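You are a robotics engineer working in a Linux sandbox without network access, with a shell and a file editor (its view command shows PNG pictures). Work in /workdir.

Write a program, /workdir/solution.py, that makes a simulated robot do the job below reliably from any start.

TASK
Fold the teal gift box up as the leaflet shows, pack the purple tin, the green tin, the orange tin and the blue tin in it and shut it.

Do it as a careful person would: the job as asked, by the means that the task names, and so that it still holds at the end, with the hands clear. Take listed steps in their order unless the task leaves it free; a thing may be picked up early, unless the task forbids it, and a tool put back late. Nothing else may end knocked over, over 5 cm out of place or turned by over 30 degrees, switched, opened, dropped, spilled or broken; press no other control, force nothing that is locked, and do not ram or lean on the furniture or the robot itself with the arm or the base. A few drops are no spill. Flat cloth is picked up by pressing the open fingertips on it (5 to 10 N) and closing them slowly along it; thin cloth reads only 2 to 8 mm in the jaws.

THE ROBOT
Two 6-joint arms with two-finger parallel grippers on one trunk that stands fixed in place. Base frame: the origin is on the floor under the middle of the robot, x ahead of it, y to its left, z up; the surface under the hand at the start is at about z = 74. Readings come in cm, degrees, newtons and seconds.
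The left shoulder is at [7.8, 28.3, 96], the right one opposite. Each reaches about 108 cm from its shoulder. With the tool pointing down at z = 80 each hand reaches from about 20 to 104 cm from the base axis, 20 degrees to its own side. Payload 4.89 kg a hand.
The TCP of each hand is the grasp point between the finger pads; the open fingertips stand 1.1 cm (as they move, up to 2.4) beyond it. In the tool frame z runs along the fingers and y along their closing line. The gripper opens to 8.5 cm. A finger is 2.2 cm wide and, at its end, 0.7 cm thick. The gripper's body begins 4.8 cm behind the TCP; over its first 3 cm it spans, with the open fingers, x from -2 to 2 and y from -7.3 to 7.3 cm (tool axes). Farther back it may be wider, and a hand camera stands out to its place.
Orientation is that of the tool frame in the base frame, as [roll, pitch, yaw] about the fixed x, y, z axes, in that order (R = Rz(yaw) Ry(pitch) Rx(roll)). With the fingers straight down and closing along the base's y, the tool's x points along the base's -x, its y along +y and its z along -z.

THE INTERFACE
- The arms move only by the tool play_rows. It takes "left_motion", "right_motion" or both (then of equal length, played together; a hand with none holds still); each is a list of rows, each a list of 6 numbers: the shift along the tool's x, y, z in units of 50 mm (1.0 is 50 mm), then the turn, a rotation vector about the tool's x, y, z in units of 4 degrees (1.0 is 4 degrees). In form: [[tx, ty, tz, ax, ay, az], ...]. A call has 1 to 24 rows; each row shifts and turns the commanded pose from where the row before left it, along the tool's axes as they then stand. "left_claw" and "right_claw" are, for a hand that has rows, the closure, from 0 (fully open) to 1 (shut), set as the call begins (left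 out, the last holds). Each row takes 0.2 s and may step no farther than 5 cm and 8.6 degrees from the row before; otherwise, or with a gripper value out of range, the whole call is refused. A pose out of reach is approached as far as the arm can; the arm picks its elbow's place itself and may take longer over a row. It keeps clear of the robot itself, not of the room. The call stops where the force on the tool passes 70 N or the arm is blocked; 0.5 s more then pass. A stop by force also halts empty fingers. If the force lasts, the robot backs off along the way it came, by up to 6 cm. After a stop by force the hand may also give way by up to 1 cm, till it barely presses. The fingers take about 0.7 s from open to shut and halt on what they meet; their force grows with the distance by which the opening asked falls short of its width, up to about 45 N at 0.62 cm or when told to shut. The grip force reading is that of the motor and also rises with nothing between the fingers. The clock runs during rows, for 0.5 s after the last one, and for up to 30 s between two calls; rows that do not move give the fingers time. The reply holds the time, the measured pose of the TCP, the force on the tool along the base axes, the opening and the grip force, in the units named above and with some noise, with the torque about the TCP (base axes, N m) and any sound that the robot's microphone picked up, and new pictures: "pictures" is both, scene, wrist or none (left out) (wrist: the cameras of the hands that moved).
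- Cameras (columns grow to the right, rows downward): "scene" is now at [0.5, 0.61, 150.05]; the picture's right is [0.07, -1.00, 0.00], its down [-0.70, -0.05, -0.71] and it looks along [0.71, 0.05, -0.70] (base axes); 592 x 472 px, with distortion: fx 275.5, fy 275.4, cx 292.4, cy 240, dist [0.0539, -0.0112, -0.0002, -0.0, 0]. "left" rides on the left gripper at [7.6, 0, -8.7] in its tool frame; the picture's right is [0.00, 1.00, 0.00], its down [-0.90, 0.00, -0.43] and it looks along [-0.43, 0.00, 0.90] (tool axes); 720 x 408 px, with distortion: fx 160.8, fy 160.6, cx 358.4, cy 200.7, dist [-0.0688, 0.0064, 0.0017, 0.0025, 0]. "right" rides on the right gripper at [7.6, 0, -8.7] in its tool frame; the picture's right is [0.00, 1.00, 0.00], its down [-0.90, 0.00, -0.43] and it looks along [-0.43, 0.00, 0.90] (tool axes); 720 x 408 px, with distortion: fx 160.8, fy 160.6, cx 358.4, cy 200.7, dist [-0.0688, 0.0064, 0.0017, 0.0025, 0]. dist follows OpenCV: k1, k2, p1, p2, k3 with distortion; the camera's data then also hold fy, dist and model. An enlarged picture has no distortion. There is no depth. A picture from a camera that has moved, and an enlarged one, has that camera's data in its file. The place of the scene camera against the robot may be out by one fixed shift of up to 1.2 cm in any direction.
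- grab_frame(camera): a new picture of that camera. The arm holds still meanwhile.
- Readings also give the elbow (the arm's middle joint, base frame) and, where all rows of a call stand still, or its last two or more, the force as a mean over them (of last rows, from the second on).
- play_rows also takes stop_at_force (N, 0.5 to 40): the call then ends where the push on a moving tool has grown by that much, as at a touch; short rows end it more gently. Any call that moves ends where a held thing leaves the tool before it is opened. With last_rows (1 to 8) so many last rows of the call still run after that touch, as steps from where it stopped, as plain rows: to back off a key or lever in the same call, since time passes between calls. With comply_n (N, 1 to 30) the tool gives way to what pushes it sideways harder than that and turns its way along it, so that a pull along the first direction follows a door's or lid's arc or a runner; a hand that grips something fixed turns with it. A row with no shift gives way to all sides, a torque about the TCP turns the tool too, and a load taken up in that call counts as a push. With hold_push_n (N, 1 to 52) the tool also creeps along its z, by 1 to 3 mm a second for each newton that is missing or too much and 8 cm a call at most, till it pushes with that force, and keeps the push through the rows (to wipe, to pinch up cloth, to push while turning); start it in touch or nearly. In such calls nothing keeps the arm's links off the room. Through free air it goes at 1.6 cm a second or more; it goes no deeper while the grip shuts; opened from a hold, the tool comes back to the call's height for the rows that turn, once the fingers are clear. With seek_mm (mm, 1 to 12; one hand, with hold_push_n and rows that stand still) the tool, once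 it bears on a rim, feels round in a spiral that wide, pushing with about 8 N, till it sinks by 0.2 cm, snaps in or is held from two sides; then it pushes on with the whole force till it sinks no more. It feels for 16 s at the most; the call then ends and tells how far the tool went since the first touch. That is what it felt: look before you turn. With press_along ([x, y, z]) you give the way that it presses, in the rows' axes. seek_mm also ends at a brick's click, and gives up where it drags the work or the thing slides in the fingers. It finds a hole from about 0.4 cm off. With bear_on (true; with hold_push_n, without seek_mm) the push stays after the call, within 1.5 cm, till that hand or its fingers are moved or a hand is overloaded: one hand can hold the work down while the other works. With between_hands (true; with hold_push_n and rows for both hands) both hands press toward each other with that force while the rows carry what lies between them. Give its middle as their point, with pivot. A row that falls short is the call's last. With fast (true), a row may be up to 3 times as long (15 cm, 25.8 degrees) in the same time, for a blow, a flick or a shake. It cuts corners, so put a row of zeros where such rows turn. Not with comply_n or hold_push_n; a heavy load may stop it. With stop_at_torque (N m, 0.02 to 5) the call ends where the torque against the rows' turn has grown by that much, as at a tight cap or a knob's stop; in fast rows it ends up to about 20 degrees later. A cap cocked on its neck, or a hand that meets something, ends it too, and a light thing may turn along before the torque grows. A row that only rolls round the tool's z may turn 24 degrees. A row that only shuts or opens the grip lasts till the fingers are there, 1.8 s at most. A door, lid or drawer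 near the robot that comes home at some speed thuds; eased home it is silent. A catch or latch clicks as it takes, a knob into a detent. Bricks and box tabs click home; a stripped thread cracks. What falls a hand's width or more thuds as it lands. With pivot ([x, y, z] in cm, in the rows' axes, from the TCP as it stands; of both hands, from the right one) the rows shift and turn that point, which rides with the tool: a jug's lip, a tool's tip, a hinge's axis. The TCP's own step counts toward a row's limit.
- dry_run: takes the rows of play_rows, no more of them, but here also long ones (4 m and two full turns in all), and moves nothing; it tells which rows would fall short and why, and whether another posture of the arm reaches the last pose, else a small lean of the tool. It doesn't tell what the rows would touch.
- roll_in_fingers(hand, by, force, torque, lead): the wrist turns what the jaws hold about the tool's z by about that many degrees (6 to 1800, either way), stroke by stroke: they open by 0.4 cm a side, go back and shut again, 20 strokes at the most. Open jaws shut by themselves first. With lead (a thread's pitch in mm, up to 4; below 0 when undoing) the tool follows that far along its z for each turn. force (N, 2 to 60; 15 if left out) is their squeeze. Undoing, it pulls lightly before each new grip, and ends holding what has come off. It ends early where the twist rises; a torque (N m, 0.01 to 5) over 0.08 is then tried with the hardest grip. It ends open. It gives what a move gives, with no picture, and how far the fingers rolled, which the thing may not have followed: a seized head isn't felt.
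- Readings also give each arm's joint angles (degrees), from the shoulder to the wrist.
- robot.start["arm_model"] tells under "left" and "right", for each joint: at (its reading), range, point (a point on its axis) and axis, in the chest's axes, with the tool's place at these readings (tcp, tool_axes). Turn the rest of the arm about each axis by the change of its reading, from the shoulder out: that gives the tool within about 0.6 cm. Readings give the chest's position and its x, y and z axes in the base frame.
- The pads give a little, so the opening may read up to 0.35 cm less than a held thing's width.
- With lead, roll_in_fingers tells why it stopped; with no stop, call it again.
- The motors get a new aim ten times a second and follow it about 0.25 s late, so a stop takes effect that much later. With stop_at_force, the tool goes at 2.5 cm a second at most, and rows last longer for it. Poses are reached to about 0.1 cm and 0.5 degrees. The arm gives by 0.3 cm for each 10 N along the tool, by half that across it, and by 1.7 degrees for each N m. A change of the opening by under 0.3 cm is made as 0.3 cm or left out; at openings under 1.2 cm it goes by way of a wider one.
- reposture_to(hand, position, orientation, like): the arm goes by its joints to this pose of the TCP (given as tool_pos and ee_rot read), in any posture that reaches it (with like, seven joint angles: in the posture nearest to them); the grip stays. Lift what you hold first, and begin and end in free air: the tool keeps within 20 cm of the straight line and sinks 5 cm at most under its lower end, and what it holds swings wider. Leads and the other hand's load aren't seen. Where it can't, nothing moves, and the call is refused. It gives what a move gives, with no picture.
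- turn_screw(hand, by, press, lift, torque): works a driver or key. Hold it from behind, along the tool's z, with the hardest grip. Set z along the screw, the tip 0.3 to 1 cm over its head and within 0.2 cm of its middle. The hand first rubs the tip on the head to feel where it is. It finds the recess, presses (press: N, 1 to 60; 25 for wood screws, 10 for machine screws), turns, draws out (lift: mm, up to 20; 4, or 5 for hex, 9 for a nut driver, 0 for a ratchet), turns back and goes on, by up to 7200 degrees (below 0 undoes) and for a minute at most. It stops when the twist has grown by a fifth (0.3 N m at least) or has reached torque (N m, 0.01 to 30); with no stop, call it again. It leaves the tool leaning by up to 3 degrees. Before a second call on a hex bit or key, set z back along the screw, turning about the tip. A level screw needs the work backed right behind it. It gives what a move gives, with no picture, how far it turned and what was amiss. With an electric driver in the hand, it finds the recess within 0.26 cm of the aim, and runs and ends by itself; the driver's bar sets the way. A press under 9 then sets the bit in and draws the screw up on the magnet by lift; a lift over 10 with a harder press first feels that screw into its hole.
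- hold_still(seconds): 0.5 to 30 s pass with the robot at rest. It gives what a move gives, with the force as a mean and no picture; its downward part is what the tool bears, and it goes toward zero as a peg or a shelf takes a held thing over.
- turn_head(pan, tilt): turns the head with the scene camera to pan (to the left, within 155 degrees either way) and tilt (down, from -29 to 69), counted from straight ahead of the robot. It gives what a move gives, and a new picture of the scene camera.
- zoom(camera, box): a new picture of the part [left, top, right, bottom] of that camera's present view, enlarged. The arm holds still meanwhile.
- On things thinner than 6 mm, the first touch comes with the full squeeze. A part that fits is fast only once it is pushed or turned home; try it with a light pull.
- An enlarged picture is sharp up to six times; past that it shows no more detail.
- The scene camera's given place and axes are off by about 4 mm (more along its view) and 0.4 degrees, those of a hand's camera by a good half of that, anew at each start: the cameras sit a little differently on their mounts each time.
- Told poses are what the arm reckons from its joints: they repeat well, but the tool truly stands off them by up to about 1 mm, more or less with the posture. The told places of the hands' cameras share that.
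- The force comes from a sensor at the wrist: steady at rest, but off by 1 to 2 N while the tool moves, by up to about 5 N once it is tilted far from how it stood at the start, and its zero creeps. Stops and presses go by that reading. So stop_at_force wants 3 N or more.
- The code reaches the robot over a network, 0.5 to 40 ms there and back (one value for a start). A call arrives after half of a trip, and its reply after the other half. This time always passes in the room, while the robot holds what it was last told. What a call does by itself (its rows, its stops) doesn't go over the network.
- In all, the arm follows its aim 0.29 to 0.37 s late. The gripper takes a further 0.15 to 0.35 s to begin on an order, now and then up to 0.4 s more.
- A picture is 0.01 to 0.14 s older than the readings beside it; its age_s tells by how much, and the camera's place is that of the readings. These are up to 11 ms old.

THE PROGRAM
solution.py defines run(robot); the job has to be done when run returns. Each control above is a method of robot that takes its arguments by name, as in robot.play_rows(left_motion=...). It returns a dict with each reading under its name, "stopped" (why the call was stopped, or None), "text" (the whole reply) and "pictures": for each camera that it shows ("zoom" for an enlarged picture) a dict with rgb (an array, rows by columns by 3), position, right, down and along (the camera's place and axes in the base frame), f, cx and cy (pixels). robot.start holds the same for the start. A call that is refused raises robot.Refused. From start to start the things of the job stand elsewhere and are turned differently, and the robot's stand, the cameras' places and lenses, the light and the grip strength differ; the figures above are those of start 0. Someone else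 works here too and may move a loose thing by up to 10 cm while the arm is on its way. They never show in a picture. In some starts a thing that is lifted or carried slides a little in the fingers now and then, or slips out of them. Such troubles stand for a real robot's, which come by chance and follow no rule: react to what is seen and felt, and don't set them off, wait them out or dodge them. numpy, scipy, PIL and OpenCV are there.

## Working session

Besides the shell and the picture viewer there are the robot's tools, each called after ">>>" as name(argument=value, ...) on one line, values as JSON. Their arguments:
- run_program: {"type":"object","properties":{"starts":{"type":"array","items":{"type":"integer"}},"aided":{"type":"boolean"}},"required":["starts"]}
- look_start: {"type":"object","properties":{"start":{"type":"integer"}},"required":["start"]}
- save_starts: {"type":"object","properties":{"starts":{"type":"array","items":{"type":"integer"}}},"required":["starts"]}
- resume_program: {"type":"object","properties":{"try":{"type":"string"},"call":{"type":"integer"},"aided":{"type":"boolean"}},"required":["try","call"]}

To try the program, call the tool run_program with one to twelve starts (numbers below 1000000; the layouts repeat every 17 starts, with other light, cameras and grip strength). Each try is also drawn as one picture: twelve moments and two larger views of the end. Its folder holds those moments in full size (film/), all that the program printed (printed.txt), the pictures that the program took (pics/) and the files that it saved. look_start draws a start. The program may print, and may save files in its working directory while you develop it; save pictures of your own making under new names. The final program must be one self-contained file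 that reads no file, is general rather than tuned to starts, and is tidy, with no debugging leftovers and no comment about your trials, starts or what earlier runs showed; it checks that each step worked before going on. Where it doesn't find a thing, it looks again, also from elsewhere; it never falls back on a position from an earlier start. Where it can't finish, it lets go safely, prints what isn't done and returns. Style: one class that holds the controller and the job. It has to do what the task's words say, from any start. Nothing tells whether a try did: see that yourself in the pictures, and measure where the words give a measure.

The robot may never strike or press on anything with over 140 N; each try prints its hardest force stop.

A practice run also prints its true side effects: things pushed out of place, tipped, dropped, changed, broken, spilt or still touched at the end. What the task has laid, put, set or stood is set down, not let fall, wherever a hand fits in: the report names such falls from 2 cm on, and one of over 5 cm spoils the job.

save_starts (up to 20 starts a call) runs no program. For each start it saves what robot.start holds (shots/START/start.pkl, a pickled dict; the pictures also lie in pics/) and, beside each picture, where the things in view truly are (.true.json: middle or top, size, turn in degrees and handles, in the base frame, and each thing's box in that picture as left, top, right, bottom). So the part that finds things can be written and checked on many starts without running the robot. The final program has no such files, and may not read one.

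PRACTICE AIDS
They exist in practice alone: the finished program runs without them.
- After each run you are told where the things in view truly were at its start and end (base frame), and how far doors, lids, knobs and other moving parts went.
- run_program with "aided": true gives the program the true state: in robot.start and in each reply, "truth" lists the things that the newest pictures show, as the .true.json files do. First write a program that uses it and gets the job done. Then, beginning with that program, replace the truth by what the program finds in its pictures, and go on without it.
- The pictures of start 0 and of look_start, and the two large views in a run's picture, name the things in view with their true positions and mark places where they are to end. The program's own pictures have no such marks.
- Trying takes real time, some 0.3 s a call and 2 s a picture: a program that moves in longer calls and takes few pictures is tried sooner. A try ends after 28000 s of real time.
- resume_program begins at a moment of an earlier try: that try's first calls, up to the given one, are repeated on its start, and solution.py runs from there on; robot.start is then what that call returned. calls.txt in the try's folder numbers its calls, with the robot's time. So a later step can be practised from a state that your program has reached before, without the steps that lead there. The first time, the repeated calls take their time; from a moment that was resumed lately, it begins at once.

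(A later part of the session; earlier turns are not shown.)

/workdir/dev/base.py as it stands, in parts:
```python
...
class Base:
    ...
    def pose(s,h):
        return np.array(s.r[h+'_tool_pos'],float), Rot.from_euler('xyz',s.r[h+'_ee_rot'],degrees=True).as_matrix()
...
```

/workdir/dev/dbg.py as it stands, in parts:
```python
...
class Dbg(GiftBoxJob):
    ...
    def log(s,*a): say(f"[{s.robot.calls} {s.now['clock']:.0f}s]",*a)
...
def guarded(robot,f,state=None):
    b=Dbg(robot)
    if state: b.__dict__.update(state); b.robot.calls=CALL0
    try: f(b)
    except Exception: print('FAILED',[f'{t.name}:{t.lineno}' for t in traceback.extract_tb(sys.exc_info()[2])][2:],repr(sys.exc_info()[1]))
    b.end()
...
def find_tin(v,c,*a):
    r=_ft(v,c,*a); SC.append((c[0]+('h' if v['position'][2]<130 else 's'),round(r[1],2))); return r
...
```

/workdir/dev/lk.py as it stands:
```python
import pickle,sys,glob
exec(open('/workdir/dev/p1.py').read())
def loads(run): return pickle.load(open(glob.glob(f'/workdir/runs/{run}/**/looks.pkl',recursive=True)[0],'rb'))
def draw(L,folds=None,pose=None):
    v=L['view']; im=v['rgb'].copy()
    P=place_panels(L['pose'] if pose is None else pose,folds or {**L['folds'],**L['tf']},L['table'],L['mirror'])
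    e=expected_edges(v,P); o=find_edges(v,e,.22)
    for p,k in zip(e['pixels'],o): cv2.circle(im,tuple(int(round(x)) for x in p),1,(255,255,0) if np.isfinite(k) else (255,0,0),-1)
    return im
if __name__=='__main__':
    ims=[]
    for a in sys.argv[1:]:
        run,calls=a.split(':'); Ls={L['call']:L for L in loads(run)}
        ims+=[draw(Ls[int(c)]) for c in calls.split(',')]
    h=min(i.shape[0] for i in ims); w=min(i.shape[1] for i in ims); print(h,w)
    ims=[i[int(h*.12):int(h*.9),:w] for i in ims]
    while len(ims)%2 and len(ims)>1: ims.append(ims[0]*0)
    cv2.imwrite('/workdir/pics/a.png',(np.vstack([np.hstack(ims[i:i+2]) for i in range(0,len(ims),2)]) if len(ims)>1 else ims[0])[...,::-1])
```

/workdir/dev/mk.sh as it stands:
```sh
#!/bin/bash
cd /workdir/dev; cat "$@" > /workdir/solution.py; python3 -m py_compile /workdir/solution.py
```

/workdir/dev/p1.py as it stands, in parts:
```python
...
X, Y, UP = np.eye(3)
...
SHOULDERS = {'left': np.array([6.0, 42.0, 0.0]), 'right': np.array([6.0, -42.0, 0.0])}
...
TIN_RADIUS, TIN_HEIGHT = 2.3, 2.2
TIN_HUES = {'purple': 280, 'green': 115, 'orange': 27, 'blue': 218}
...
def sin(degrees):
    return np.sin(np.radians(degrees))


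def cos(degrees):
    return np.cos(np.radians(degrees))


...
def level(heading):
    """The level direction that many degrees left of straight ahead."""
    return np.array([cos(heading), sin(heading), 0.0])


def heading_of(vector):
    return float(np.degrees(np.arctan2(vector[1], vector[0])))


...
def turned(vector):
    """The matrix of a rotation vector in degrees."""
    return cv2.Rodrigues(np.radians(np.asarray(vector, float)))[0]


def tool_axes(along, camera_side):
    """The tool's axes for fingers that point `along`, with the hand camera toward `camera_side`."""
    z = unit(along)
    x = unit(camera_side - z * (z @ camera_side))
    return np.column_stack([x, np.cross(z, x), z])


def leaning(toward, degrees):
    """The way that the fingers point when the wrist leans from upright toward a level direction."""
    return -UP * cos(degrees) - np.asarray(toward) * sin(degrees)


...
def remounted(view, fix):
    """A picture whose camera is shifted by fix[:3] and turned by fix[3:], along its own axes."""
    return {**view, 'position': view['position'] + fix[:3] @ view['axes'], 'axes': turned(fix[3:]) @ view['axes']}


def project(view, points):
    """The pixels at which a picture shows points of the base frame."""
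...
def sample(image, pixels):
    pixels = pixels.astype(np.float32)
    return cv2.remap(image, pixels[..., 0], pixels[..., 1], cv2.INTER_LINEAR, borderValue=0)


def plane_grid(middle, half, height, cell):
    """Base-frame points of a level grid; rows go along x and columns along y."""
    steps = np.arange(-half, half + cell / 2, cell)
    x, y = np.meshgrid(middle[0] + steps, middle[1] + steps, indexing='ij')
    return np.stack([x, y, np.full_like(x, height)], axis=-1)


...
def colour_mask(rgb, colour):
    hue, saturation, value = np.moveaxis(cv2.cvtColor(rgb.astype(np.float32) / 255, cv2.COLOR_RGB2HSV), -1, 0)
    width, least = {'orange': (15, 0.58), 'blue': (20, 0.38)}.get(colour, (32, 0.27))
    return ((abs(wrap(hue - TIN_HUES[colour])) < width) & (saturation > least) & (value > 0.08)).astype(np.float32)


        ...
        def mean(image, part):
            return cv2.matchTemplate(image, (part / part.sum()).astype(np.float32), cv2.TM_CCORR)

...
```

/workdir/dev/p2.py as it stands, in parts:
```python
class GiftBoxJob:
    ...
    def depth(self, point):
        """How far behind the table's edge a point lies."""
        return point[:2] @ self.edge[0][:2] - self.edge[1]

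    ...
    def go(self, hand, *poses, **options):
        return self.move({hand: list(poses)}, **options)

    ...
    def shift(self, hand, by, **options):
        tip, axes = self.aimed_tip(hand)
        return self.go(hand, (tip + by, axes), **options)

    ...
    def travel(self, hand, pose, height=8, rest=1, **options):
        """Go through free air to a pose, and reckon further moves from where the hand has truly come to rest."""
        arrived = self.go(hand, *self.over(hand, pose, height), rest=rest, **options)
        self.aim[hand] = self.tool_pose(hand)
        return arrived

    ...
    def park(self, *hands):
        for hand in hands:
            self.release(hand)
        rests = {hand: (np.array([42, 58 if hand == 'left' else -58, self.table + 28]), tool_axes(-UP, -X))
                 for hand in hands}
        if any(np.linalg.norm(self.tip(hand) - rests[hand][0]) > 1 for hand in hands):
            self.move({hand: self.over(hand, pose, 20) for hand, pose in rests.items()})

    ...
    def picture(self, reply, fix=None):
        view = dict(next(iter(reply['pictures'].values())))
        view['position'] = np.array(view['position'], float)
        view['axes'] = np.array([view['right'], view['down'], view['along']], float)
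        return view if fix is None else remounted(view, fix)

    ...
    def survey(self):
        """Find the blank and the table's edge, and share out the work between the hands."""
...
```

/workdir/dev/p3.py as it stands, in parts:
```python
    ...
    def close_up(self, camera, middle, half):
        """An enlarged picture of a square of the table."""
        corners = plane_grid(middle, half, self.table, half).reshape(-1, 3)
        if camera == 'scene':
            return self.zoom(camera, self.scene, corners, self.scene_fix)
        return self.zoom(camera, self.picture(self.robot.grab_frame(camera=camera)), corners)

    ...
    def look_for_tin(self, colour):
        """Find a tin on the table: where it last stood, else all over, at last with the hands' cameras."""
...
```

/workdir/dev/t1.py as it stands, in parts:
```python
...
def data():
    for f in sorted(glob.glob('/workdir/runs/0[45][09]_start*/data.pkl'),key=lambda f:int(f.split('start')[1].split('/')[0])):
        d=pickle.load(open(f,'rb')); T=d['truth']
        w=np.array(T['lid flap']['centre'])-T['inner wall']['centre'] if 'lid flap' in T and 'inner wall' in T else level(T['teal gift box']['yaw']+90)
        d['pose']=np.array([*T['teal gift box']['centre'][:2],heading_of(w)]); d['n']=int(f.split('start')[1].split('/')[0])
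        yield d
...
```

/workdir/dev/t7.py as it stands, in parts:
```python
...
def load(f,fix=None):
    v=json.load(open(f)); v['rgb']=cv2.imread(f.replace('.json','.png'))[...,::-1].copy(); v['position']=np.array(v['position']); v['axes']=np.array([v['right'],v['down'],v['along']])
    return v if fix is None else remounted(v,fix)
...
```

View /workdir/pics/a.png

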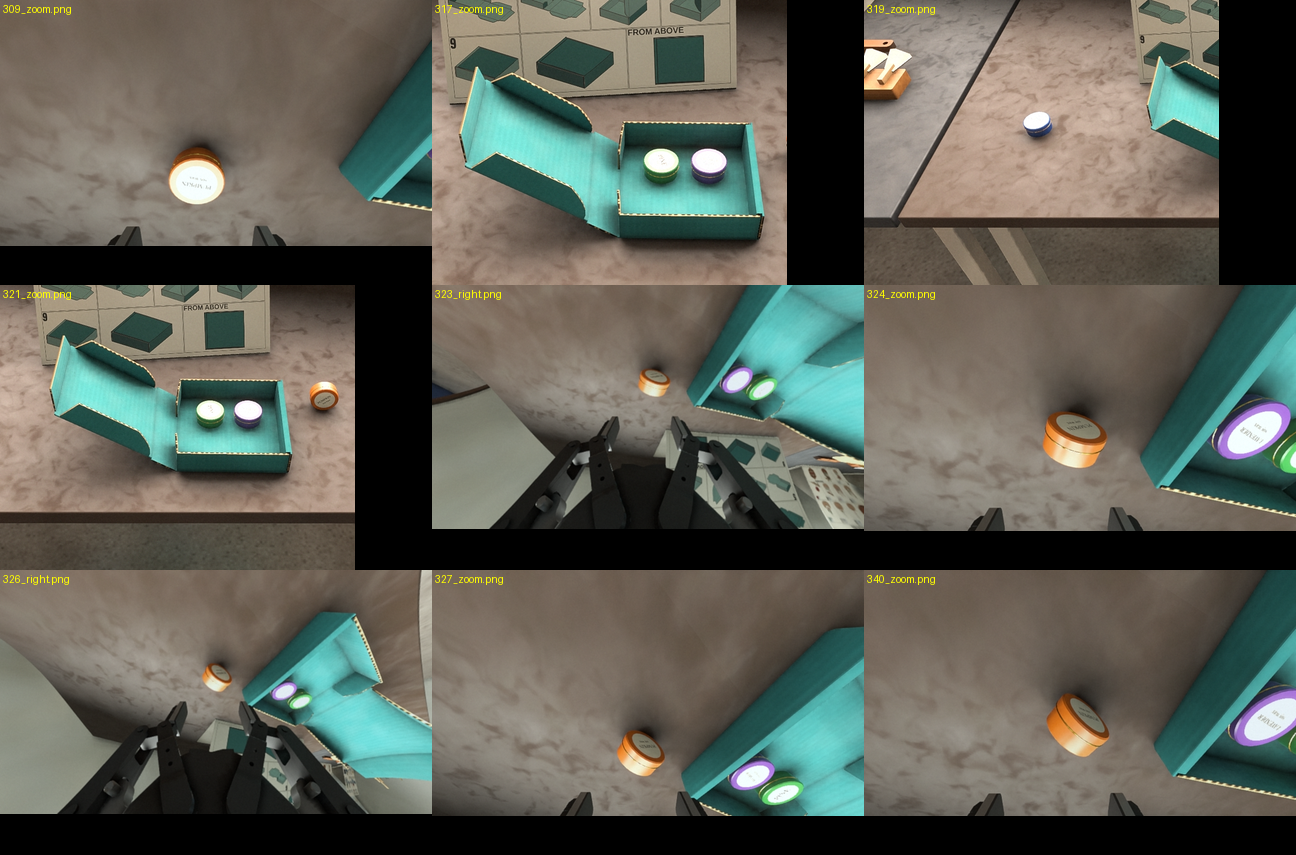

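```bash
cd /workdir/dev; cat > g1.py <<'E'
def unit(vectors):
    return np.asarray(vectors, float) / np.linalg.norm(vectors, axis=-1, keepdims=True)


def tin_contour(eye, middles, faces):
    """For tins by their middles and the ways they face: points on their outlines, and the ways out there."""
    sight = unit(middles[0] - eye)
    across = unit(np.cross(sight, X + Y))
    ways = np.array([turned(sight * angle) @ across for angle in range(0, 360, 12)])
    along = (faces @ ways.T)[..., None]
    radial = unit(ways - along * faces[:, None] + 1e-9)
    return middles[:, None] + np.sign(along) * faces[:, None] * TIN_HEIGHT / 2 + radial * TIN_RADIUS, ways


def fit_tin(views, colour, near):
    """A tin near a point, however it lies: its middle, the way its label faces, and how well it matches."""
    masks = [colour_mask(view['rgb'], colour) for view in views]
    grid = np.concatenate([plane_grid(near, 11, near[2] + up, 0.5) for up in np.arange(1, 10, 0.5)])
    amount = 1
    for view, mask in zip(views, masks):
        blur = 1.2 * view['f'] / np.linalg.norm(near - view['position'])
        amount = amount * sample(cv2.GaussianBlur(mask, (0, 0), blur), project(view, grid))
    random = np.random.default_rng(0)
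    middles, faces = grid[np.unravel_index(amount.argmax(), amount.shape)][None], np.zeros((1, 3))
    for spread, margin in ((0.9, 0.45), (0.3, 0.4), (0.2, 0.3), (0.12, 0.22), (0.07, 0.17), (0.04, 0.15)):
        parents = np.arange(8000) % len(middles)
        middles = middles[parents] + random.normal(0, spread, (8000, 3))
        faces = unit(faces[parents] + random.normal(0, 0.6 * spread, (8000, 3)))
        scores = 0
        for view, mask in zip(views, masks):
            image = np.dstack([np.log(view['rgb'] + np.float32(25)), mask])
            rims, ways = tin_contour(view['position'], middles, faces)
            inside, outside = (sample(image, project(view, rims + ways * by)) for by in (-margin, margin))
            contrast = np.minimum(np.linalg.norm((inside - outside)[..., :3], axis=-1) / 0.5, 1)
            scores = scores + (contrast + 0.5 * inside[..., 3] - 2 * outside[..., 3]).mean(axis=1) / len(views)
        best = np.argsort(-scores)[:160]
        middles, faces = middles[best], faces[best]
    middle, face, labelled = middles[0], faces[0], 0
    for view, mask in zip(views, masks):
        facing = unit(view['position'] - middle) @ face
        seen = project(view, [[middle + np.sign(facing) * face * TIN_HEIGHT / 2]])
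        labelled += facing * (0.5 - sample(cv2.blur(mask, (9, 9)), seen)[0, 0])
    return middle, face if labelled > 0 else -face, scores.max()
E
cat > t9.py <<'E'
exec(open('t7.py').read().split("if __name__")[0]); exec(open('g1.py').read())
import time
np.set_printoptions(precision=2,suppress=True)
def drawtin(v,m,f,size=200):
    im=v['rgb'].copy(); u=unit(np.cross(f,[.3,.5,.8])); 
    for s,col in ((1,(255,0,0)),(-1,(0,0,255))):
        P=np.array([m+s*f*1.1+2.3*turned(f*a)@u for a in range(0,361,15)])
        cv2.polylines(im,[np.round(project(v,P)*8).astype(np.int32)],False,col,1,shift=3)
    c=project(v,m); r=4.5*v['f']/np.linalg.norm(m-v['position'])
    return cv2.warpAffine(im,np.array([[size/2/r,0,size/2-c[0]*size/2/r],[0,size/2/r,size/2-c[1]*size/2/r]]),(size,size))
def sheet(ims,cols=6):
    while len(ims)%cols: ims.append(ims[0]*0)
    cv2.imwrite('/workdir/pics/a.png',np.vstack([np.hstack(ims[i:i+cols]) for i in range(0,len(ims),cols)])[...,::-1])
if __name__=='__main__':
    d='/workdir/runs/066_start4/pics/'; ims=[]
    for a,b,c,near in ((324,327,'orange',(81,-23.6,74)),(340,343,'orange',(81,-25,74)),(324,327,'purple',(74,-10,74)),(324,327,'green',(74,-4,74)),(309,306,'orange',(82,-28,74)),(324,321,'orange',(81,-23.6,74))):
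        V=[load(f'{d}{k}_zoom.json') for k in (a,b)]; t=time.time()
        m,f,s=fit_tin(V,c,np.array(near,float)); print(a,b,c,m,f,round(s,2),round(time.time()-t,1)); ims+=[drawtin(v,m,f) for v in V]
    sheet(ims)
E
python3 t9.py
```

```text
Traceback (most recent call last):
  File "/workdir/dev/t9.py", line 1, in <module>
    exec(open('t7.py').read().split("if __name__")[0]); exec(open('g1.py').read())
    ~~~~^^^^^^^^^^^^^^^^^^^^^^^^^^^^^^^^^^^^^^^^^^^^^^
  File "<string>", line 1
    exec(open('lk.py').read().split("
                                    ^
SyntaxError: unterminated string literal (detected at line 1)
```

View /workdir/pics/a.png

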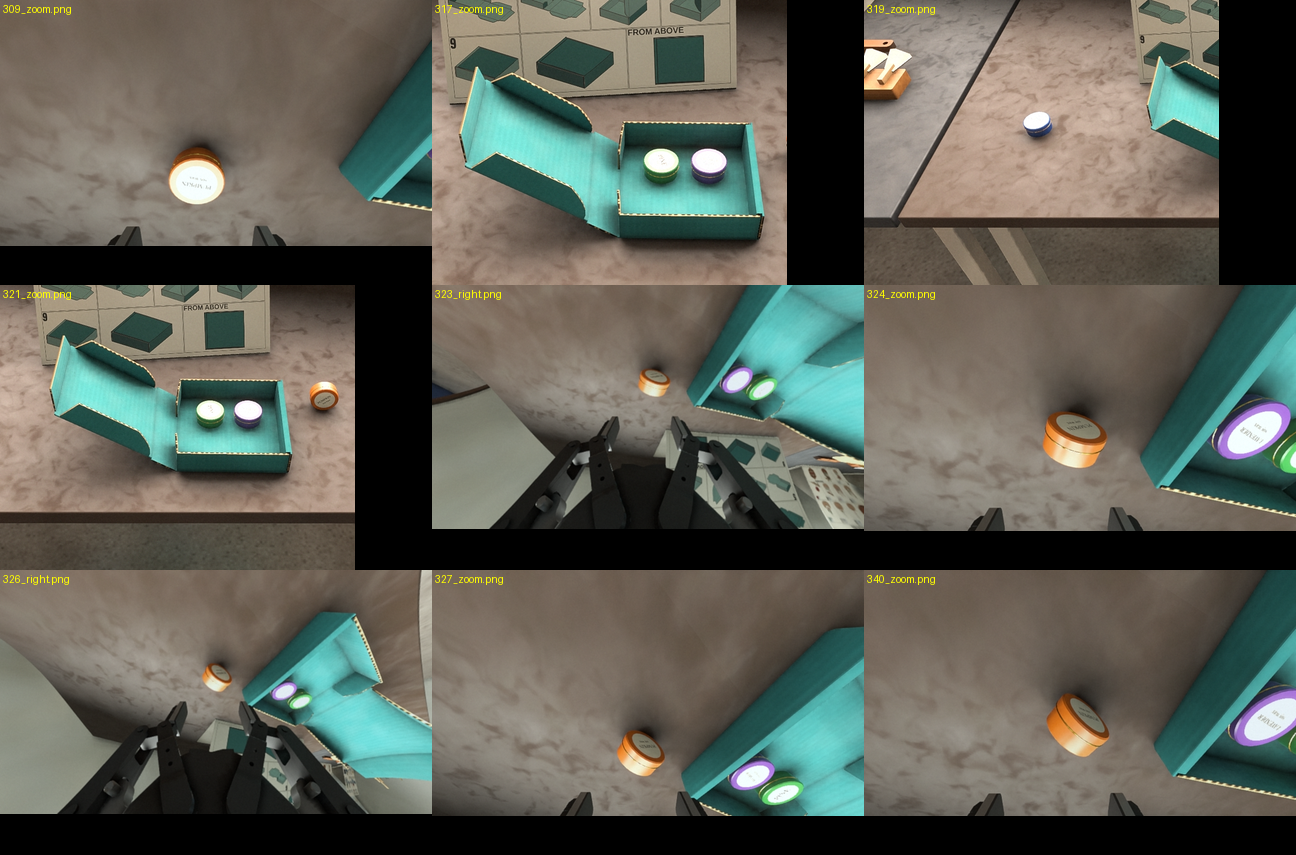

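```bash
cd /workdir/dev; cat > lib.py <<'E'
import pickle,sys,glob,json,time
exec(open('/workdir/dev/p1.py').read())
np.set_printoptions(precision=2,suppress=True,linewidth=200)
def loads(run): return pickle.load(open(glob.glob(f'/workdir/runs/{run}/**/looks.pkl',recursive=True)[0],'rb'))
def load(f,fix=None):
    v=json.load(open(f)); v['rgb']=cv2.imread(f.replace('.json','.png'))[...,::-1].copy(); v['position']=np.array(v['position']); v['axes']=np.array([v['right'],v['down'],v['along']])
    return v if fix is None else remounted(v,fix)
def drawtin(v,m,f,size=200):
    im=v['rgb'].copy(); u=unit(np.cross(f,[.3,.5,.8])); 
    for s,col in ((1,(255,0,0)),(-1,(0,0,255))):
        P=np.array([m+s*f*1.1+2.3*turned(f*a)@u for a in range(0,361,15)])
        cv2.polylines(im,[np.round(project(v,P)*8).astype(np.int32)],False,col,1,shift=3)
    c=project(v,m); r=4.5*v['f']/np.linalg.norm(m-v['position'])
    return cv2.warpAffine(im,np.array([[size/2/r,0,size/2-c[0]*size/2/r],[0,size/2/r,size/2-c[1]*size/2/r]]),(size,size))
def sheet(ims,cols=6):
    while len(ims)%cols: ims.append(ims[0]*0)
    cv2.imwrite('/workdir/pics/a.png',np.vstack([np.hstack(ims[i:i+cols]) for i in range(0,len(ims),cols)])[...,::-1])
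E
cat > t9.py <<'E'
exec(open('lib.py').read()); exec(open('g1.py').read())
d='/workdir/runs/066_start4/pics/'; ims=[]
for a,b,c,near in ((324,327,'orange',(81,-23.6,74)),(340,343,'orange',(81,-25,74)),(324,327,'purple',(74,-10,74)),(324,327,'green',(74,-4,74)),(309,306,'orange',(82,-28,74)),(324,321,'orange',(81,-23.6,74))):
    V=[load(f'{d}{k}_zoom.json') for k in (a,b)]; t=time.time()
    m,f,s=fit_tin(V,c,np.array(near,float)); print(a,b,c,m,f,round(s,2),round(time.time()-t,1)); ims+=[drawtin(v,m,f) for v in V]
sheet(ims)
E
python3 t9.py
```

```text
324 327 orange [ 78.31 -23.09  75.8 ] [-1.    0.02  0.05] 1.42 1.1
340 343 orange [ 78.24 -24.15  75.86] [-0.92  0.4   0.04] 1.35 1.2
324 327 purple [ 75.03 -15.6   80.4 ] [-0.04 -0.69 -0.73] 1.08 1.1
324 327 green [75.27 -7.38 74.55] [0.66 0.35 0.66] 1.01 0.8
309 306 orange [ 82.48 -28.53  74.2 ] [0.62 0.64 0.46] 1.01 1.2
324 321 orange [ 79.23 -22.88  74.29] [-0.82 -0.32 -0.47] 1.09 0.8
```

View /workdir/pics/a.png

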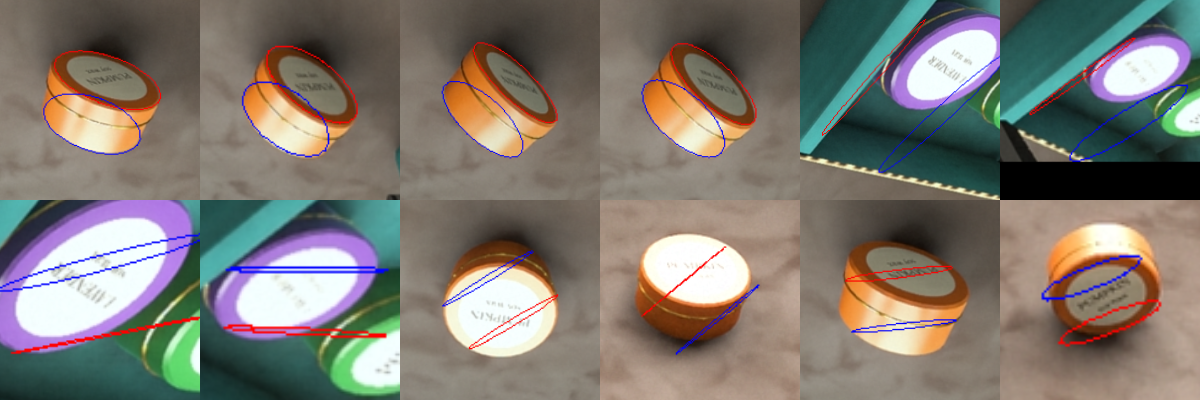

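```bash
cd /workdir/runs; for s in 16 14 6 11 4 0; do grep scores 066_start$s/log.txt | cut -c1-420; done
```

```text
[372 785s] scores ps0.64 gs0.84 os0.71 bs0.7 ph0.82 oh0.63 ps0.65 gs0.85 os0.7 bs0.72 ps0.64 gs0.86 os0.71 bs0.72 ps0.64 gs0.85 os0.71 bs0.72 ps0.65 gs0.86 os0.71 bs0.72 ps0.65 gs0.86 os0.71 bs0.72 ps0.64 ph0.55 gs0.85 gh0.55 os0.7 oh0.62 bs0.72 bh0.58 bs0.72 bh0.59 bs0.71 bh0.53
[282 633s] scores ps0.79 gs0.85 os0.77 bs0.67 ps0.82 gs0.87 os0.79 bs0.73 ps0.59 ph0.74 gs0.87 gh0.68 os0.79 oh0.73 bs0.73 bh0.61
[309 667s] scores ps0.62 gs0.68 os0.77 bs0.64 gh0.78 ps0.68 gs0.71 os0.78 bs0.69 ps0.68 gs0.71 os0.78 bs0.7 ps0.67 ph0.44 ps0.66 ph0.37 gs0.7 gh0.68 os0.78 oh0.64 bs0.69 bh0.4
[319 679s] scores ps0.58 gs0.67 os0.74 bs0.64 gh0.53 ps0.61 gs0.71 os0.75 bs0.7 ps0.61 gs0.7 os0.75 bs0.69 ps0.61 gs0.7 os0.75 bs0.7 ps0.6 ph0.54 gs0.69 gh0.55 os0.76 oh0.64 bs0.69 bh0.56
[1090 1555s] scores ps0.63 gs0.65 os0.75 bs0.63 gh0.55 ps0.69 gs0.7 os0.78 bs0.69 ps0.69 gs0.7 os0.78 bs0.69 ps0.69 ph0.56 gs0.69 gh0.54 os0.78 oh0.62 os0.81 oh0.64 os0.32 os0.31 os0.32 oh0.35 oh0.35 os0.32 os0.31 os0.32 oh0.34 oh0.33 os0.31 os0.31 os0.32 oh0.32 oh0.32 os0.3 os0.3 os0.31 oh0.31 os0.31 os0.31 os0.31 oh0.29 os0.3 os0.3 oh0.28 os0.31 os0.31 oh0.28 os0.32 os0.32 oh0.27 os0.32 os0.32 oh0.27 os0.32 os0.32 
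[335 703s] scores ps0.67 gs0.79 os0.23 os0.76 bs0.64 ph0.63 ps0.68 gs0.83 os0.76 bs0.7 ps0.69 gs0.82 os0.76 bs0.7 ps0.69 gs0.82 os0.76 bs0.69 ps0.69 gs0.83 os0.76 bs0.7 ps0.69 ph0.65 gs0.82 gh0.66 os0.77 oh0.66 bs0.68 bh0.57
```

```bash
cd /workdir/dev; cat > g1.py <<'E'
def unit(vectors):
    return np.asarray(vectors, float) / np.linalg.norm(vectors, axis=-1, keepdims=True)


def match_tins(view, image, middles, faces, margin):
    """How well tins, given by their middles and the ways their labels face, match a picture."""
    sight = unit(middles - view['position'])
    facing = -(sight * faces).sum(axis=1, keepdims=True)
    wide = unit(np.cross(faces, sight))
    tall, deep = np.cross(sight, wide), np.cross(wide, faces) * np.sign(facing)
    rims, labels = [], []
    for angle in np.arange(9, 360, 18):
        radial = wide * cos(angle) + deep * sin(angle)
        out = unit(wide * cos(angle) * abs(facing) + tall * sin(angle))
        rims.append((radial * TIN_RADIUS + faces * np.sign(sin(angle)) * TIN_HEIGHT / 2, out))
        labels.append((radial * LABEL_RADIUS + faces * np.sign(facing) * TIN_HEIGHT / 2, radial))
    rims += [(wide * side * TIN_RADIUS + faces * up, wide * side) for side in (-1, 1) for up in (-0.6, 0, 0.6)]
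    points, ways = np.array(rims + labels).transpose(1, 2, 0, 3)
    inside, outside = (sample(image, project(view, middles[:, None] + points + ways * by)) for by in (-margin, margin))
    contrast = np.minimum(np.linalg.norm((inside - outside)[..., :3], axis=-1) / 0.5, 1)
    rim = (contrast + 0.5 * inside[..., 3] - 2 * outside[..., 3])[:, :len(rims)].mean(axis=1)
    label = np.where(facing > 0, 0.5 * contrast - inside[..., 3], inside[..., 3] - 0.5)[:, len(rims):].mean(axis=1)
    return rim + 0.5 * label * abs(facing[:, 0]) ** 0.5


def fit_tin(views, colour, near):
    """A tin near a point, however it lies: its middle, the way its label faces, and how well it matches."""
    images = [np.dstack([np.log(view['rgb'] + np.float32(25)), colour_mask(view['rgb'], colour)]) for view in views]
    grid = np.concatenate([plane_grid(near, 11, near[2] + up, 0.5) for up in np.arange(1, 12, 0.5)])
    amount = 1
    for view, image in zip(views, images):
        blur = 1.2 * view['f'] / np.linalg.norm(near - view['position'])
        amount = amount * sample(cv2.GaussianBlur(image[..., 3], (0, 0), blur), project(view, grid))
    random = np.random.default_rng(0)
    middles, faces = grid[np.unravel_index(amount.argmax(), amount.shape)][None], np.zeros((1, 3))
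    for spread, margin in ((1.1, 0.5), (0.4, 0.4), (0.25, 0.3), (0.15, 0.25), (0.08, 0.2), (0.04, 0.15)):
        parents = np.arange(8000) % len(middles)
        middles = middles[parents] + random.normal(0, spread, (8000, 3))
        faces = unit(faces[parents] + random.normal(0, 0.6 * spread, (8000, 3)))
        scores = np.mean([match_tins(*seen, middles, faces, margin) for seen in zip(views, images)], axis=0)
        best = np.argsort(-scores)[:160]
        middles, faces = middles[best], faces[best]
    return middles[0], faces[0], scores.max()
LABEL_RADIUS=1.75
E
python3 t9.py
cat > r.py <<'E'
DATA=[]
def two_views(b,colour,place,tag):
    hand='left' if place[1]>0 else 'right'
    lean=15 if np.linalg.norm((SHOULDERS[hand]-place)[:2])<95 else 35
    side=level(heading_of(SHOULDERS[hand]-place)); axes=tool_axes(leaning(side,lean),side); V=[]
    for by in (-7,7):
        b.travel(hand,(np.array([*place[:2],b.table+16])+5*side+by*axes[:,1],axes),16,opening=7)
        V.append(b.close_up(hand,place,11))
    b.park(hand)
    sc=b.close_up('scene',place,14)
    DATA.append(dict(views=V,scene=sc,colour=colour,near=place,true=b.robot.truth[colour+' tin']['centre'],tag=tag,table=b.table))
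    pickle.dump(DATA,open('data.pkl','wb'))
def true(b,c):
    b.now=b.robot.grab_frame(camera='scene')|{k:v for k,v in b.now.items() if k!='pictures'}
    return np.array([*b.robot.truth[c+' tin']['centre'][:2],b.table])
def run(robot):
    def f(b):
        b.survey(); rs=np.random.default_rng(int(abs(b.pose[0])*1000))
        for c in TIN_HUES: b.look_for_tin(c)
        for c in TIN_HUES:
            two_views(b,c,b.tins[c],'flat')
        for c in TIN_HUES:
            p=b.tins[c]; hand='left' if p[1]>0 else 'right'
            if np.linalg.norm((SHOULDERS[hand]-p)[:2])>88 or b.depth(p)<9: continue
            home=level(heading_of(SHOULDERS[hand]-p)); side=level(heading_of(home)+rs.choice([-80,80]))
            a=tool_axes(leaning(side,-35),side)
            try:
                b.travel(hand,(p+9*UP,a),16,opening=7); b.go(hand,(p+1.0*UP,a),step=2,rest=2); b.go(hand,(p+1.0*UP,a),opening=4.1,rest=4)
                b.shift(hand,6*UP)
                a2=tool_axes(leaning(side,rs.choice([50,55,85])),side) if 0 else tool_axes(leaning(side,50),side)
                b.go(hand,(p+rs.choice([3.0,3.5,5])*UP,a2),step=1,rest=2); b.shift(hand,0,opening=7,rest=5); b.shift(hand,8*UP)
            except RuntimeError as e: b.log(e)
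            b.park(hand)
            two_views(b,c,true(b,c)+[2,0,0],'upset')
    guarded(robot,f)
E
./mk.sh p1.py p2.py p3.py p4.py dbg.py r.py
```

```text
324 327 orange [ 78.26 -23.17  75.94] [-1.    0.03  0.05] 1.56 1.5
340 343 orange [ 78.18 -24.16  75.99] [-0.91  0.4   0.06] 1.5 1.4
324 327 purple [ 74.19 -11.74  78.49] [ 0.05 -0.81  0.58] 0.95 1.5
324 327 green [ 74.92 -10.26  76.48] [-0.52 -0.84  0.17] 0.91 1.7
309 306 orange [ 82.09 -28.5   74.94] [-0.04  0.09  0.99] 0.8 1.3
324 321 orange [ 78.7  -23.06  75.08] [-0.39  0.33  0.86] 0.94 1.3
```

View /workdir/pics/a.png

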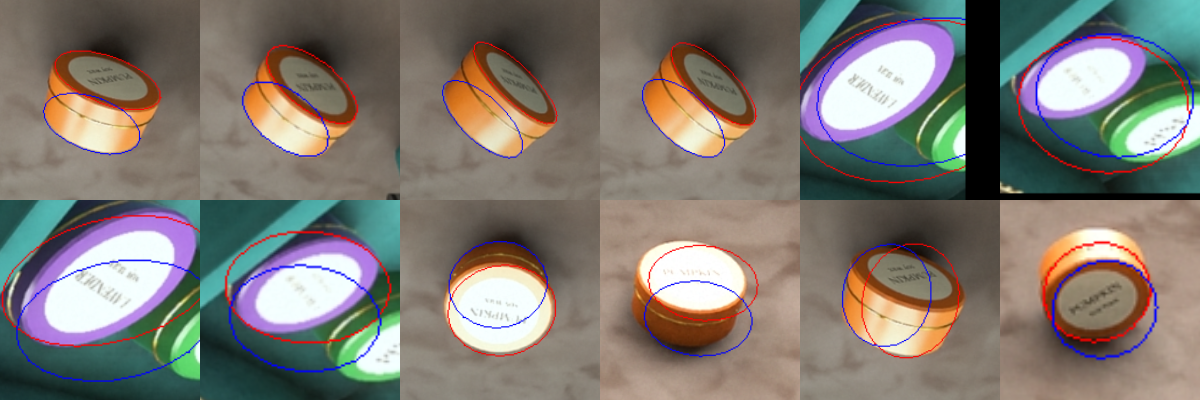

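>>> run_program(starts=[20,23,32,26], aided=true)

```text
start 20: the program ran to its end; ended at 166 s after 106 calls; force stops 0; side effects: orange tin was let fall 4 cm into its place; picture: runs/067_start20/film.png
truly, at the start (base frame, cm): teal gift box middle [71.8, -8.5, 74.1], turned -13.0 degrees; purple tin middle [61.8, -35.0, 75.1], turned 94.0 degrees; teal gift box inside top [71.8, -8.3, 74.3], turned -13.0 degrees; green tin middle [78.5, 32.1, 75.1], turned -63.0 degrees; orange tin middle [86.6, -34.6, 75.1], turned -85.0 degrees; blue tin middle [89.0, 24.0, 75.1], turned -32.0 degrees; teal gift box left front ear middle [59.2, -16.8, 74.1], turned to -0.0 degrees (shut 90.0, open 0.0); teal gift box left lid wing middle [67.7, 14.5, 74.1], turned to 0.0 degrees (shut 90.0, open 0.0); teal gift box inner wall middle [68.1, -23.8, 74.1], turned to 0.0 degrees (shut 90.0, open 0.0); teal gift box wall top middle [68.7, -21.4, 74.1], turned to -0.0 degrees (shut 90.0, open 0.0); teal gift box front wall middle [69.3, -19.0, 74.1], turned to -0.0 degrees (shut 90.0, open 0.0); teal gift box left back ear middle [64.3, 4.4, 74.1], turned to 0.0 degrees (shut 90.0, open 0.0); teal gift box left side middle [61.8, -6.1, 74.1], turned to 0.0 degrees (shut 90.0, open 0.0); teal gift box lid middle [76.7, 12.1, 74.1], turned to 0.0 degrees (shut 90.0, open 0.0); teal gift box right front ear middle [79.2, -21.6, 74.1], turned to -0.0 degrees (shut 90.0, open 0.0); teal gift box lid flap middle [79.0, 21.6, 74.1], turned to 0.0 degrees (shut 90.0, open 0.0)
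truly, at the end (base frame, cm): teal gift box middle [71.8, -8.5, 74.1], turned -13.0 degrees; purple tin middle [61.8, -35.0, 75.1], turned 94.0 degrees; teal gift box inside top [71.8, -8.3, 74.3], turned -13.0 degrees; green tin middle [79.4, 31.4, 76.3], turned -24.0 degrees; orange tin middle [85.9, -39.4, 75.1], turned 22.0 degrees; blue tin middle [96.0, 17.5, 75.1], turned -29.0 degrees
truly, parts that move: teal gift box left front ear turns from 90 (shut) to 0 (open) degrees: -0 at the start, -0 to -0 on the way, 0 at the end; teal gift box left lid wing turns from 90 (shut) to 0 (open) degrees: 0 at the start, 0 to 0 on the way, 0 at the end; teal gift box inner wall turns from 90 (shut) to 0 (open) degrees: 0 at the start, 0 to 0 on the way, -0 at the end; teal gift box wall top turns from 90 (shut) to 0 (open) degrees: -0 at the start, -0 to -0 on the way, -0 at the end; teal gift box front wall turns from 90 (shut) to 0 (open) degrees: -0 at the start, -0 to -0 on the way, 0 at the end; teal gift box left back ear turns from 90 (shut) to 0 (open) degrees: 0 at the start, 0 to 0 on the way, 0 at the end; teal gift box left side turns from 90 (shut) to 0 (open) degrees: 0 at the start, 0 to 0 on the way, 0 at the end; teal gift box lid turns from 90 (shut) to 0 (open) degrees: 0 at the start, 0 to 0 on the way, -0 at the end

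start 23: the program ran to its end; ended at 195 s after 123 calls; force stops 0; side effects: none; picture: runs/067_start23/film.png
truly, at the start (base frame, cm): teal gift box middle [75.9, -8.5, 74.1], turned -12.0 degrees; purple tin middle [87.0, -31.4, 75.1], turned 160.0 degrees; teal gift box inside top [75.9, -8.3, 74.3], turned -12.0 degrees; green tin middle [78.2, 30.9, 75.1], turned -116.0 degrees; orange tin middle [81.7, -48.0, 75.1], turned 165.0 degrees; blue tin middle [89.3, 31.8, 75.1], turned -173.0 degrees; teal gift box left lid wing middle [71.2, 14.4, 74.1], turned to 0.0 degrees (shut 90.0, open 0.0); teal gift box left back ear middle [68.1, 4.2, 74.1], turned to 0.0 degrees (shut 90.0, open 0.0); teal gift box lid flap middle [82.4, 21.8, 74.1], turned to 0.0 degrees (shut 90.0, open 0.0); teal gift box lid middle [80.3, 12.2, 74.1], turned to 0.0 degrees (shut 90.0, open 0.0); teal gift box inner wall middle [72.5, -23.9, 74.1], turned to 0.0 degrees (shut 90.0, open 0.0); teal gift box wall top middle [73.1, -21.5, 74.1], turned to 0.0 degrees (shut 90.0, open 0.0); teal gift box left front ear middle [63.5, -17.1, 74.1], turned to -0.0 degrees (shut 90.0, open 0.0); teal gift box front wall middle [73.6, -19.1, 74.1], turned to -0.0 degrees (shut 90.0, open 0.0); teal gift box back wall middle [78.1, 2.1, 74.1], turned to -0.0 degrees (shut 90.0, open 0.0); teal gift box left side middle [65.8, -6.3, 74.1], turned to 0.0 degrees (shut 90.0, open 0.0)
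truly, at the end (base frame, cm): teal gift box middle [75.9, -8.5, 74.1], turned -12.0 degrees; purple tin middle [86.6, -31.4, 76.3], turned -170.0 degrees; teal gift box inside top [75.9, -8.3, 74.3], turned -12.0 degrees; green tin middle [78.2, 31.0, 76.3], turned -174.0 degrees; orange tin middle [81.0, -47.9, 76.3], turned -176.0 degrees; blue tin middle [88.5, 28.1, 75.1], turned -155.0 degrees
truly, parts that move: teal gift box left lid wing turns from 90 (shut) to 0 (open) degrees: 0 at the start, 0 to 0 on the way, 0 at the end; teal gift box left back ear turns from 90 (shut) to 0 (open) degrees: 0 at the start, 0 to 0 on the way, 0 at the end; teal gift box lid flap turns from 90 (shut) to 0 (open) degrees: 0 at the start, 0 to 0 on the way, 0 at the end; teal gift box lid turns from 90 (shut) to 0 (open) degrees: 0 at the start, 0 to 0 on the way, -0 at the end; teal gift box inner wall turns from 90 (shut) to 0 (open) degrees: 0 at the start, 0 to 0 on the way, -0 at the end; teal gift box wall top turns from 90 (shut) to 0 (open) degrees: 0 at the start, 0 to 0 on the way, -0 at the end; teal gift box left front ear turns from 90 (shut) to 0 (open) degrees: -0 at the start, -0 to -0 on the way, 0 at the end; teal gift box front wall turns from 90 (shut) to 0 (open) degrees: -0 at the start, -0 to -0 on the way, 0 at the end

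start 32: the program ran to its end; ended at 195 s after 124 calls; force stops 0; side effects: green tin was let fall 4 cm into its place; picture: runs/067_start32/film.png
truly, at the start (base frame, cm): teal gift box middle [71.6, -4.7, 74.1], turned 37.0 degrees; purple tin middle [64.9, -29.1, 75.1], turned 61.0 degrees; teal gift box inside top [71.5, -4.6, 74.3], turned 37.0 degrees; green tin middle [91.0, 31.1, 75.1], turned 63.0 degrees; orange tin middle [85.3, -32.2, 75.1], turned -41.0 degrees; blue tin middle [74.9, 23.5, 75.1], turned 157.0 degrees; teal gift box right lid wing middle [66.3, 18.0, 74.1], turned to 0.0 degrees (shut 90.0, open 0.0); teal gift box left front ear middle [69.9, -19.7, 74.1], turned to -0.0 degrees (shut 90.0, open 0.0); teal gift box lid flap middle [53.1, 20.1, 74.1], turned to 0.0 degrees (shut 90.0, open 0.0); teal gift box right back ear middle [73.4, 10.1, 74.1], turned to 0.0 degrees (shut 90.0, open 0.0); teal gift box lid middle [59.0, 12.2, 74.1], turned to -0.0 degrees (shut 90.0, open 0.0); teal gift box left side middle [63.3, -10.9, 74.1], turned to 0.0 degrees (shut 90.0, open 0.0); teal gift box wall top middle [79.5, -15.4, 74.1], turned to -0.0 degrees (shut 90.0, open 0.0); teal gift box front wall middle [78.1, -13.4, 74.1], turned to -0.0 degrees (shut 90.0, open 0.0); teal gift box inner wall middle [81.0, -17.3, 74.1], turned to 0.0 degrees (shut 90.0, open 0.0); teal gift box back wall middle [65.1, 4.0, 74.1], turned to -0.0 degrees (shut 90.0, open 0.0)
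truly, at the end (base frame, cm): teal gift box middle [71.6, -4.7, 74.1], turned 37.0 degrees; purple tin middle [66.1, -28.6, 76.3], turned 46.0 degrees; teal gift box inside top [71.5, -4.6, 74.3], turned 37.0 degrees; green tin middle [88.8, 24.6, 75.1], turned -69.0 degrees; orange tin middle [85.1, -32.3, 76.3], turned -6.0 degrees; blue tin middle [74.7, 23.8, 75.1], turned 173.0 degrees
truly, parts that move: teal gift box right lid wing turns from 90 (shut) to 0 (open) degrees: 0 at the start, 0 to 0 on the way, 0 at the end; teal gift box left front ear turns from 90 (shut) to 0 (open) degrees: -0 at the start, -0 to -0 on the way, -0 at the end; teal gift box lid flap turns from 90 (shut) to 0 (open) degrees: 0 at the start, 0 to 0 on the way, 0 at the end; teal gift box right back ear turns from 90 (shut) to 0 (open) degrees: 0 at the start, 0 to 0 on the way, 0 at the end; teal gift box lid turns from 90 (shut) to 0 (open) degrees: -0 at the start, -0 to -0 on the way, -0 at the end; teal gift box left side turns from 90 (shut) to 0 (open) degrees: 0 at the start, 0 to 0 on the way, 0 at the end; teal gift box wall top turns from 90 (shut) to 0 (open) degrees: -0 at the start, -0 to -0 on the way, -0 at the end; teal gift box front wall turns from 90 (shut) to 0 (open) degrees: -0 at the start, -0 to -0 on the way, 0 at the end

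start 26: the program ran to its end; ended at 160 s after 106 calls; force stops 0; side effects: none; picture: runs/067_start26/film.png
truly, at the start (base frame, cm): teal gift box middle [73.8, 3.3, 74.1], turned 172.0 degrees; purple tin middle [80.6, -37.0, 75.1], turned 118.0 degrees; teal gift box inside top [73.8, 3.1, 74.3], turned 172.0 degrees; green tin middle [77.3, 30.3, 75.1], turned -110.0 degrees; orange tin middle [68.4, -39.8, 75.1], turned 86.0 degrees; blue tin middle [95.5, 27.4, 75.1], turned -130.0 degrees; teal gift box lid flap middle [69.5, -27.4, 74.1], turned to 0.0 degrees (shut 90.0, open 0.0); teal gift box right lid wing middle [61.6, -16.6, 74.1], turned to 0.0 degrees (shut 90.0, open 0.0); teal gift box lid middle [70.9, -17.6, 74.1], turned to 0.0 degrees (shut 90.0, open 0.0); teal gift box left lid wing middle [80.1, -19.2, 74.1], turned to 0.0 degrees (shut 90.0, open 0.0); teal gift box inner wall middle [76.0, 18.9, 74.1], turned to 0.0 degrees (shut 90.0, open 0.0); teal gift box right back ear middle [62.1, -5.9, 74.1], turned to 0.0 degrees (shut 90.0, open 0.0); teal gift box back wall middle [72.3, -7.4, 74.1], turned to -0.0 degrees (shut 90.0, open 0.0); teal gift box wall top middle [75.6, 16.5, 74.1], turned to -0.0 degrees (shut 90.0, open 0.0); teal gift box right front ear middle [65.1, 15.7, 74.1], turned to -0.0 degrees (shut 90.0, open 0.0); teal gift box front wall middle [75.3, 14.0, 74.1], turned to -0.0 degrees (shut 90.0, open 0.0)
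truly, at the end (base frame, cm): teal gift box middle [73.8, 3.3, 74.1], turned 172.0 degrees; purple tin middle [80.5, -41.9, 75.1], turned -97.0 degrees; teal gift box inside top [73.8, 3.1, 74.3], turned 172.0 degrees; green tin middle [75.6, 26.8, 75.1], turned 3.0 degrees; orange tin middle [68.6, -39.8, 76.3], turned 35.0 degrees; blue tin middle [95.5, 27.4, 75.1], turned -130.0 degrees
truly, parts that move: teal gift box lid flap turns from 90 (shut) to 0 (open) degrees: 0 at the start, 0 to 0 on the way, 0 at the end; teal gift box right lid wing turns from 90 (shut) to 0 (open) degrees: 0 at the start, 0 to 0 on the way, 0 at the end; teal gift box lid turns from 90 (shut) to 0 (open) degrees: 0 at the start, 0 to 0 on the way, -0 at the end; teal gift box left lid wing turns from 90 (shut) to 0 (open) degrees: 0 at the start, 0 to 0 on the way, 0 at the end; teal gift box inner wall turns from 90 (shut) to 0 (open) degrees: 0 at the start, 0 to 0 on the way, -0 at the end; teal gift box right back ear turns from 90 (shut) to 0 (open) degrees: 0 at the start, 0 to 0 on the way, 0 at the end; teal gift box back wall turns from 90 (shut) to 0 (open) degrees: -0 at the start, -0 to -0 on the way, 0 at the end; teal gift box wall top turns from 90 (shut) to 0 (open) degrees: -0 at the start, -0 to -0 on the way, -0 at the end
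```

```bash
cd /workdir/dev
cat > t10.py <<'E'
exec(open('lib.py').read()); exec(open('g1.py').read())
ims=[]
for f in sorted(glob.glob(f'/workdir/runs/{sys.argv[1] if len(sys.argv)>1 else "067"}_*/data.pkl')):
    for D in pickle.load(open(f,'rb')):
        m,a,s=fit_tin(D['views'],D['colour'],D['near']); p,sc=find_tin(D['scene'],D['colour'],D['table'],D['near'],14)
        print(f[-16:-9],D['colour'][0],D['tag'][0],'z',round(D['true'][2]-74,1),m-D['true'],'tilt',round(np.degrees(np.arccos(a[2]))),round(s,2),'| scene',None if p is None else np.round(p[:2]-D['true'][:2],1),round(sc,2))
        ims+=[drawtin(v,m,a,120) for v in D['views']]
sheet(ims,10)
E
python3 t10.py
```

```text
start20 p f z 1.1 [-0.28 -0.04  0.25] tilt 2 1.51 | scene [ 0.2 -0.1] 0.65
start20 g f z 1.1 [-0.36 -0.35  0.07] tilt 1 1.39 | scene [ 0.  -0.1] 0.82
start20 o f z 1.1 [-0.33  0.    0.28] tilt 4 1.63 | scene [ 0.2 -0. ] 0.92
start20 b f z 1.1 [-0.41 -0.29  0.13] tilt 3 1.41 | scene [-0.1 -0.1] 0.69
start20 g u z 2.3 [-0.28 -0.27 -0.07] tilt 87 1.59 | scene [1.1 0.1] 0.26
start20 o u z 1.1 [-0.25  0.01  0.18] tilt 177 1.69 | scene [0.  0.1] 0.33
start20 b u z 1.1 [-0.52 -0.19  0.09] tilt 3 1.43 | scene [-0.2 -0. ] 0.68
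start23 p f z 1.1 [-0.18 -0.28 -0.3 ] tilt 1 1.41 | scene [-0.1  0. ] 0.67
start23 g f z 1.1 [-0.2   0.11 -0.25] tilt 2 1.37 | scene [ 0.  -0.1] 0.7
start23 o f z 1.1 [-0.42 -0.14 -0.25] tilt 10 1.4 | scene [-0.2  0.1] 0.79
start23 b f z 1.1 [-0.1   0.15 -0.47] tilt 13 1.28 | scene [-0.  -0.1] 0.7
start23 p u z 2.3 [-0.25 -0.14 -0.29] tilt 87 1.52 | scene [ 3.5 -1.4] 0.26
start23 g u z 2.3 [-0.24  0.14 -0.29] tilt 86 1.49 | scene [3.6 1.2] 0.26
start23 o u z 2.3 [-0.29 -0.11 -0.36] tilt 88 1.49 | scene [ 3.4 -2.1] 0.32
start23 b u z 1.1 [-0.3   0.14 -0.24] tilt 114 1.18 | scene [-0.  -0.2] 0.68
start26 p f z 1.1 [ 0.45 -0.15 -0.28] tilt 1 1.47 | scene [0.1 0.1] 0.7
start26 g f z 1.1 [ 0.16  0.03 -0.1 ] tilt 1 1.42 | scene [-0.  0.] 0.73
start26 o f z 1.1 [ 0.37 -0.16 -0.22] tilt 1 1.45 | scene [0.1 0.1] 0.77
start26 b f z 1.1 [0.17 0.06 0.08] tilt 3 1.45 | scene [-0. -0.] 0.72
start26 p u z 1.1 [ 0.44 -0.18 -0.5 ] tilt 173 1.34 | scene [0.1 0.2] 0.69
start26 g u z 1.1 [ 0.3  -0.04 -0.4 ] tilt 171 1.58 | scene [ 0. -0.] 0.68
start26 o u z 2.3 [ 0.36 -0.11 -0.37] tilt 88 1.47 | scene [ 3.4 -1.8] 0.3
start32 p f z 1.1 [-0.26  0.11  0.18] tilt 3 1.51 | scene [-0.2  0.1] 0.7
start32 g f z 1.1 [-0.18 -0.16  0.01] tilt 1 1.57 | scene [-0. -0.] 0.74
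start32 o f z 1.1 [-0.3   0.13  0.32] tilt 2 1.59 | scene [-0.3  0. ] 0.84
start32 b f z 1.1 [-0.39 -0.09  0.16] tilt 3 1.41 | scene [-0.1 -0. ] 0.71
start32 p u z 2.3 [-0.22  0.2   0.11] tilt 91 1.48 | scene [ 2.8 -1.3] 0.27
start32 g u z 1.1 [-0.14 -0.08 -0.24] tilt 176 1.63 | scene [-0.2 -0. ] 0.65
start32 o u z 2.3 [-0.27  0.14  0.25] tilt 88 1.61 | scene [ 5.3 -1.3] 0.23
start32 b u z 1.1 [-0.21 -0.1   0.  ] tilt 4 1.5 | scene [-0.1 -0. ] 0.71
```

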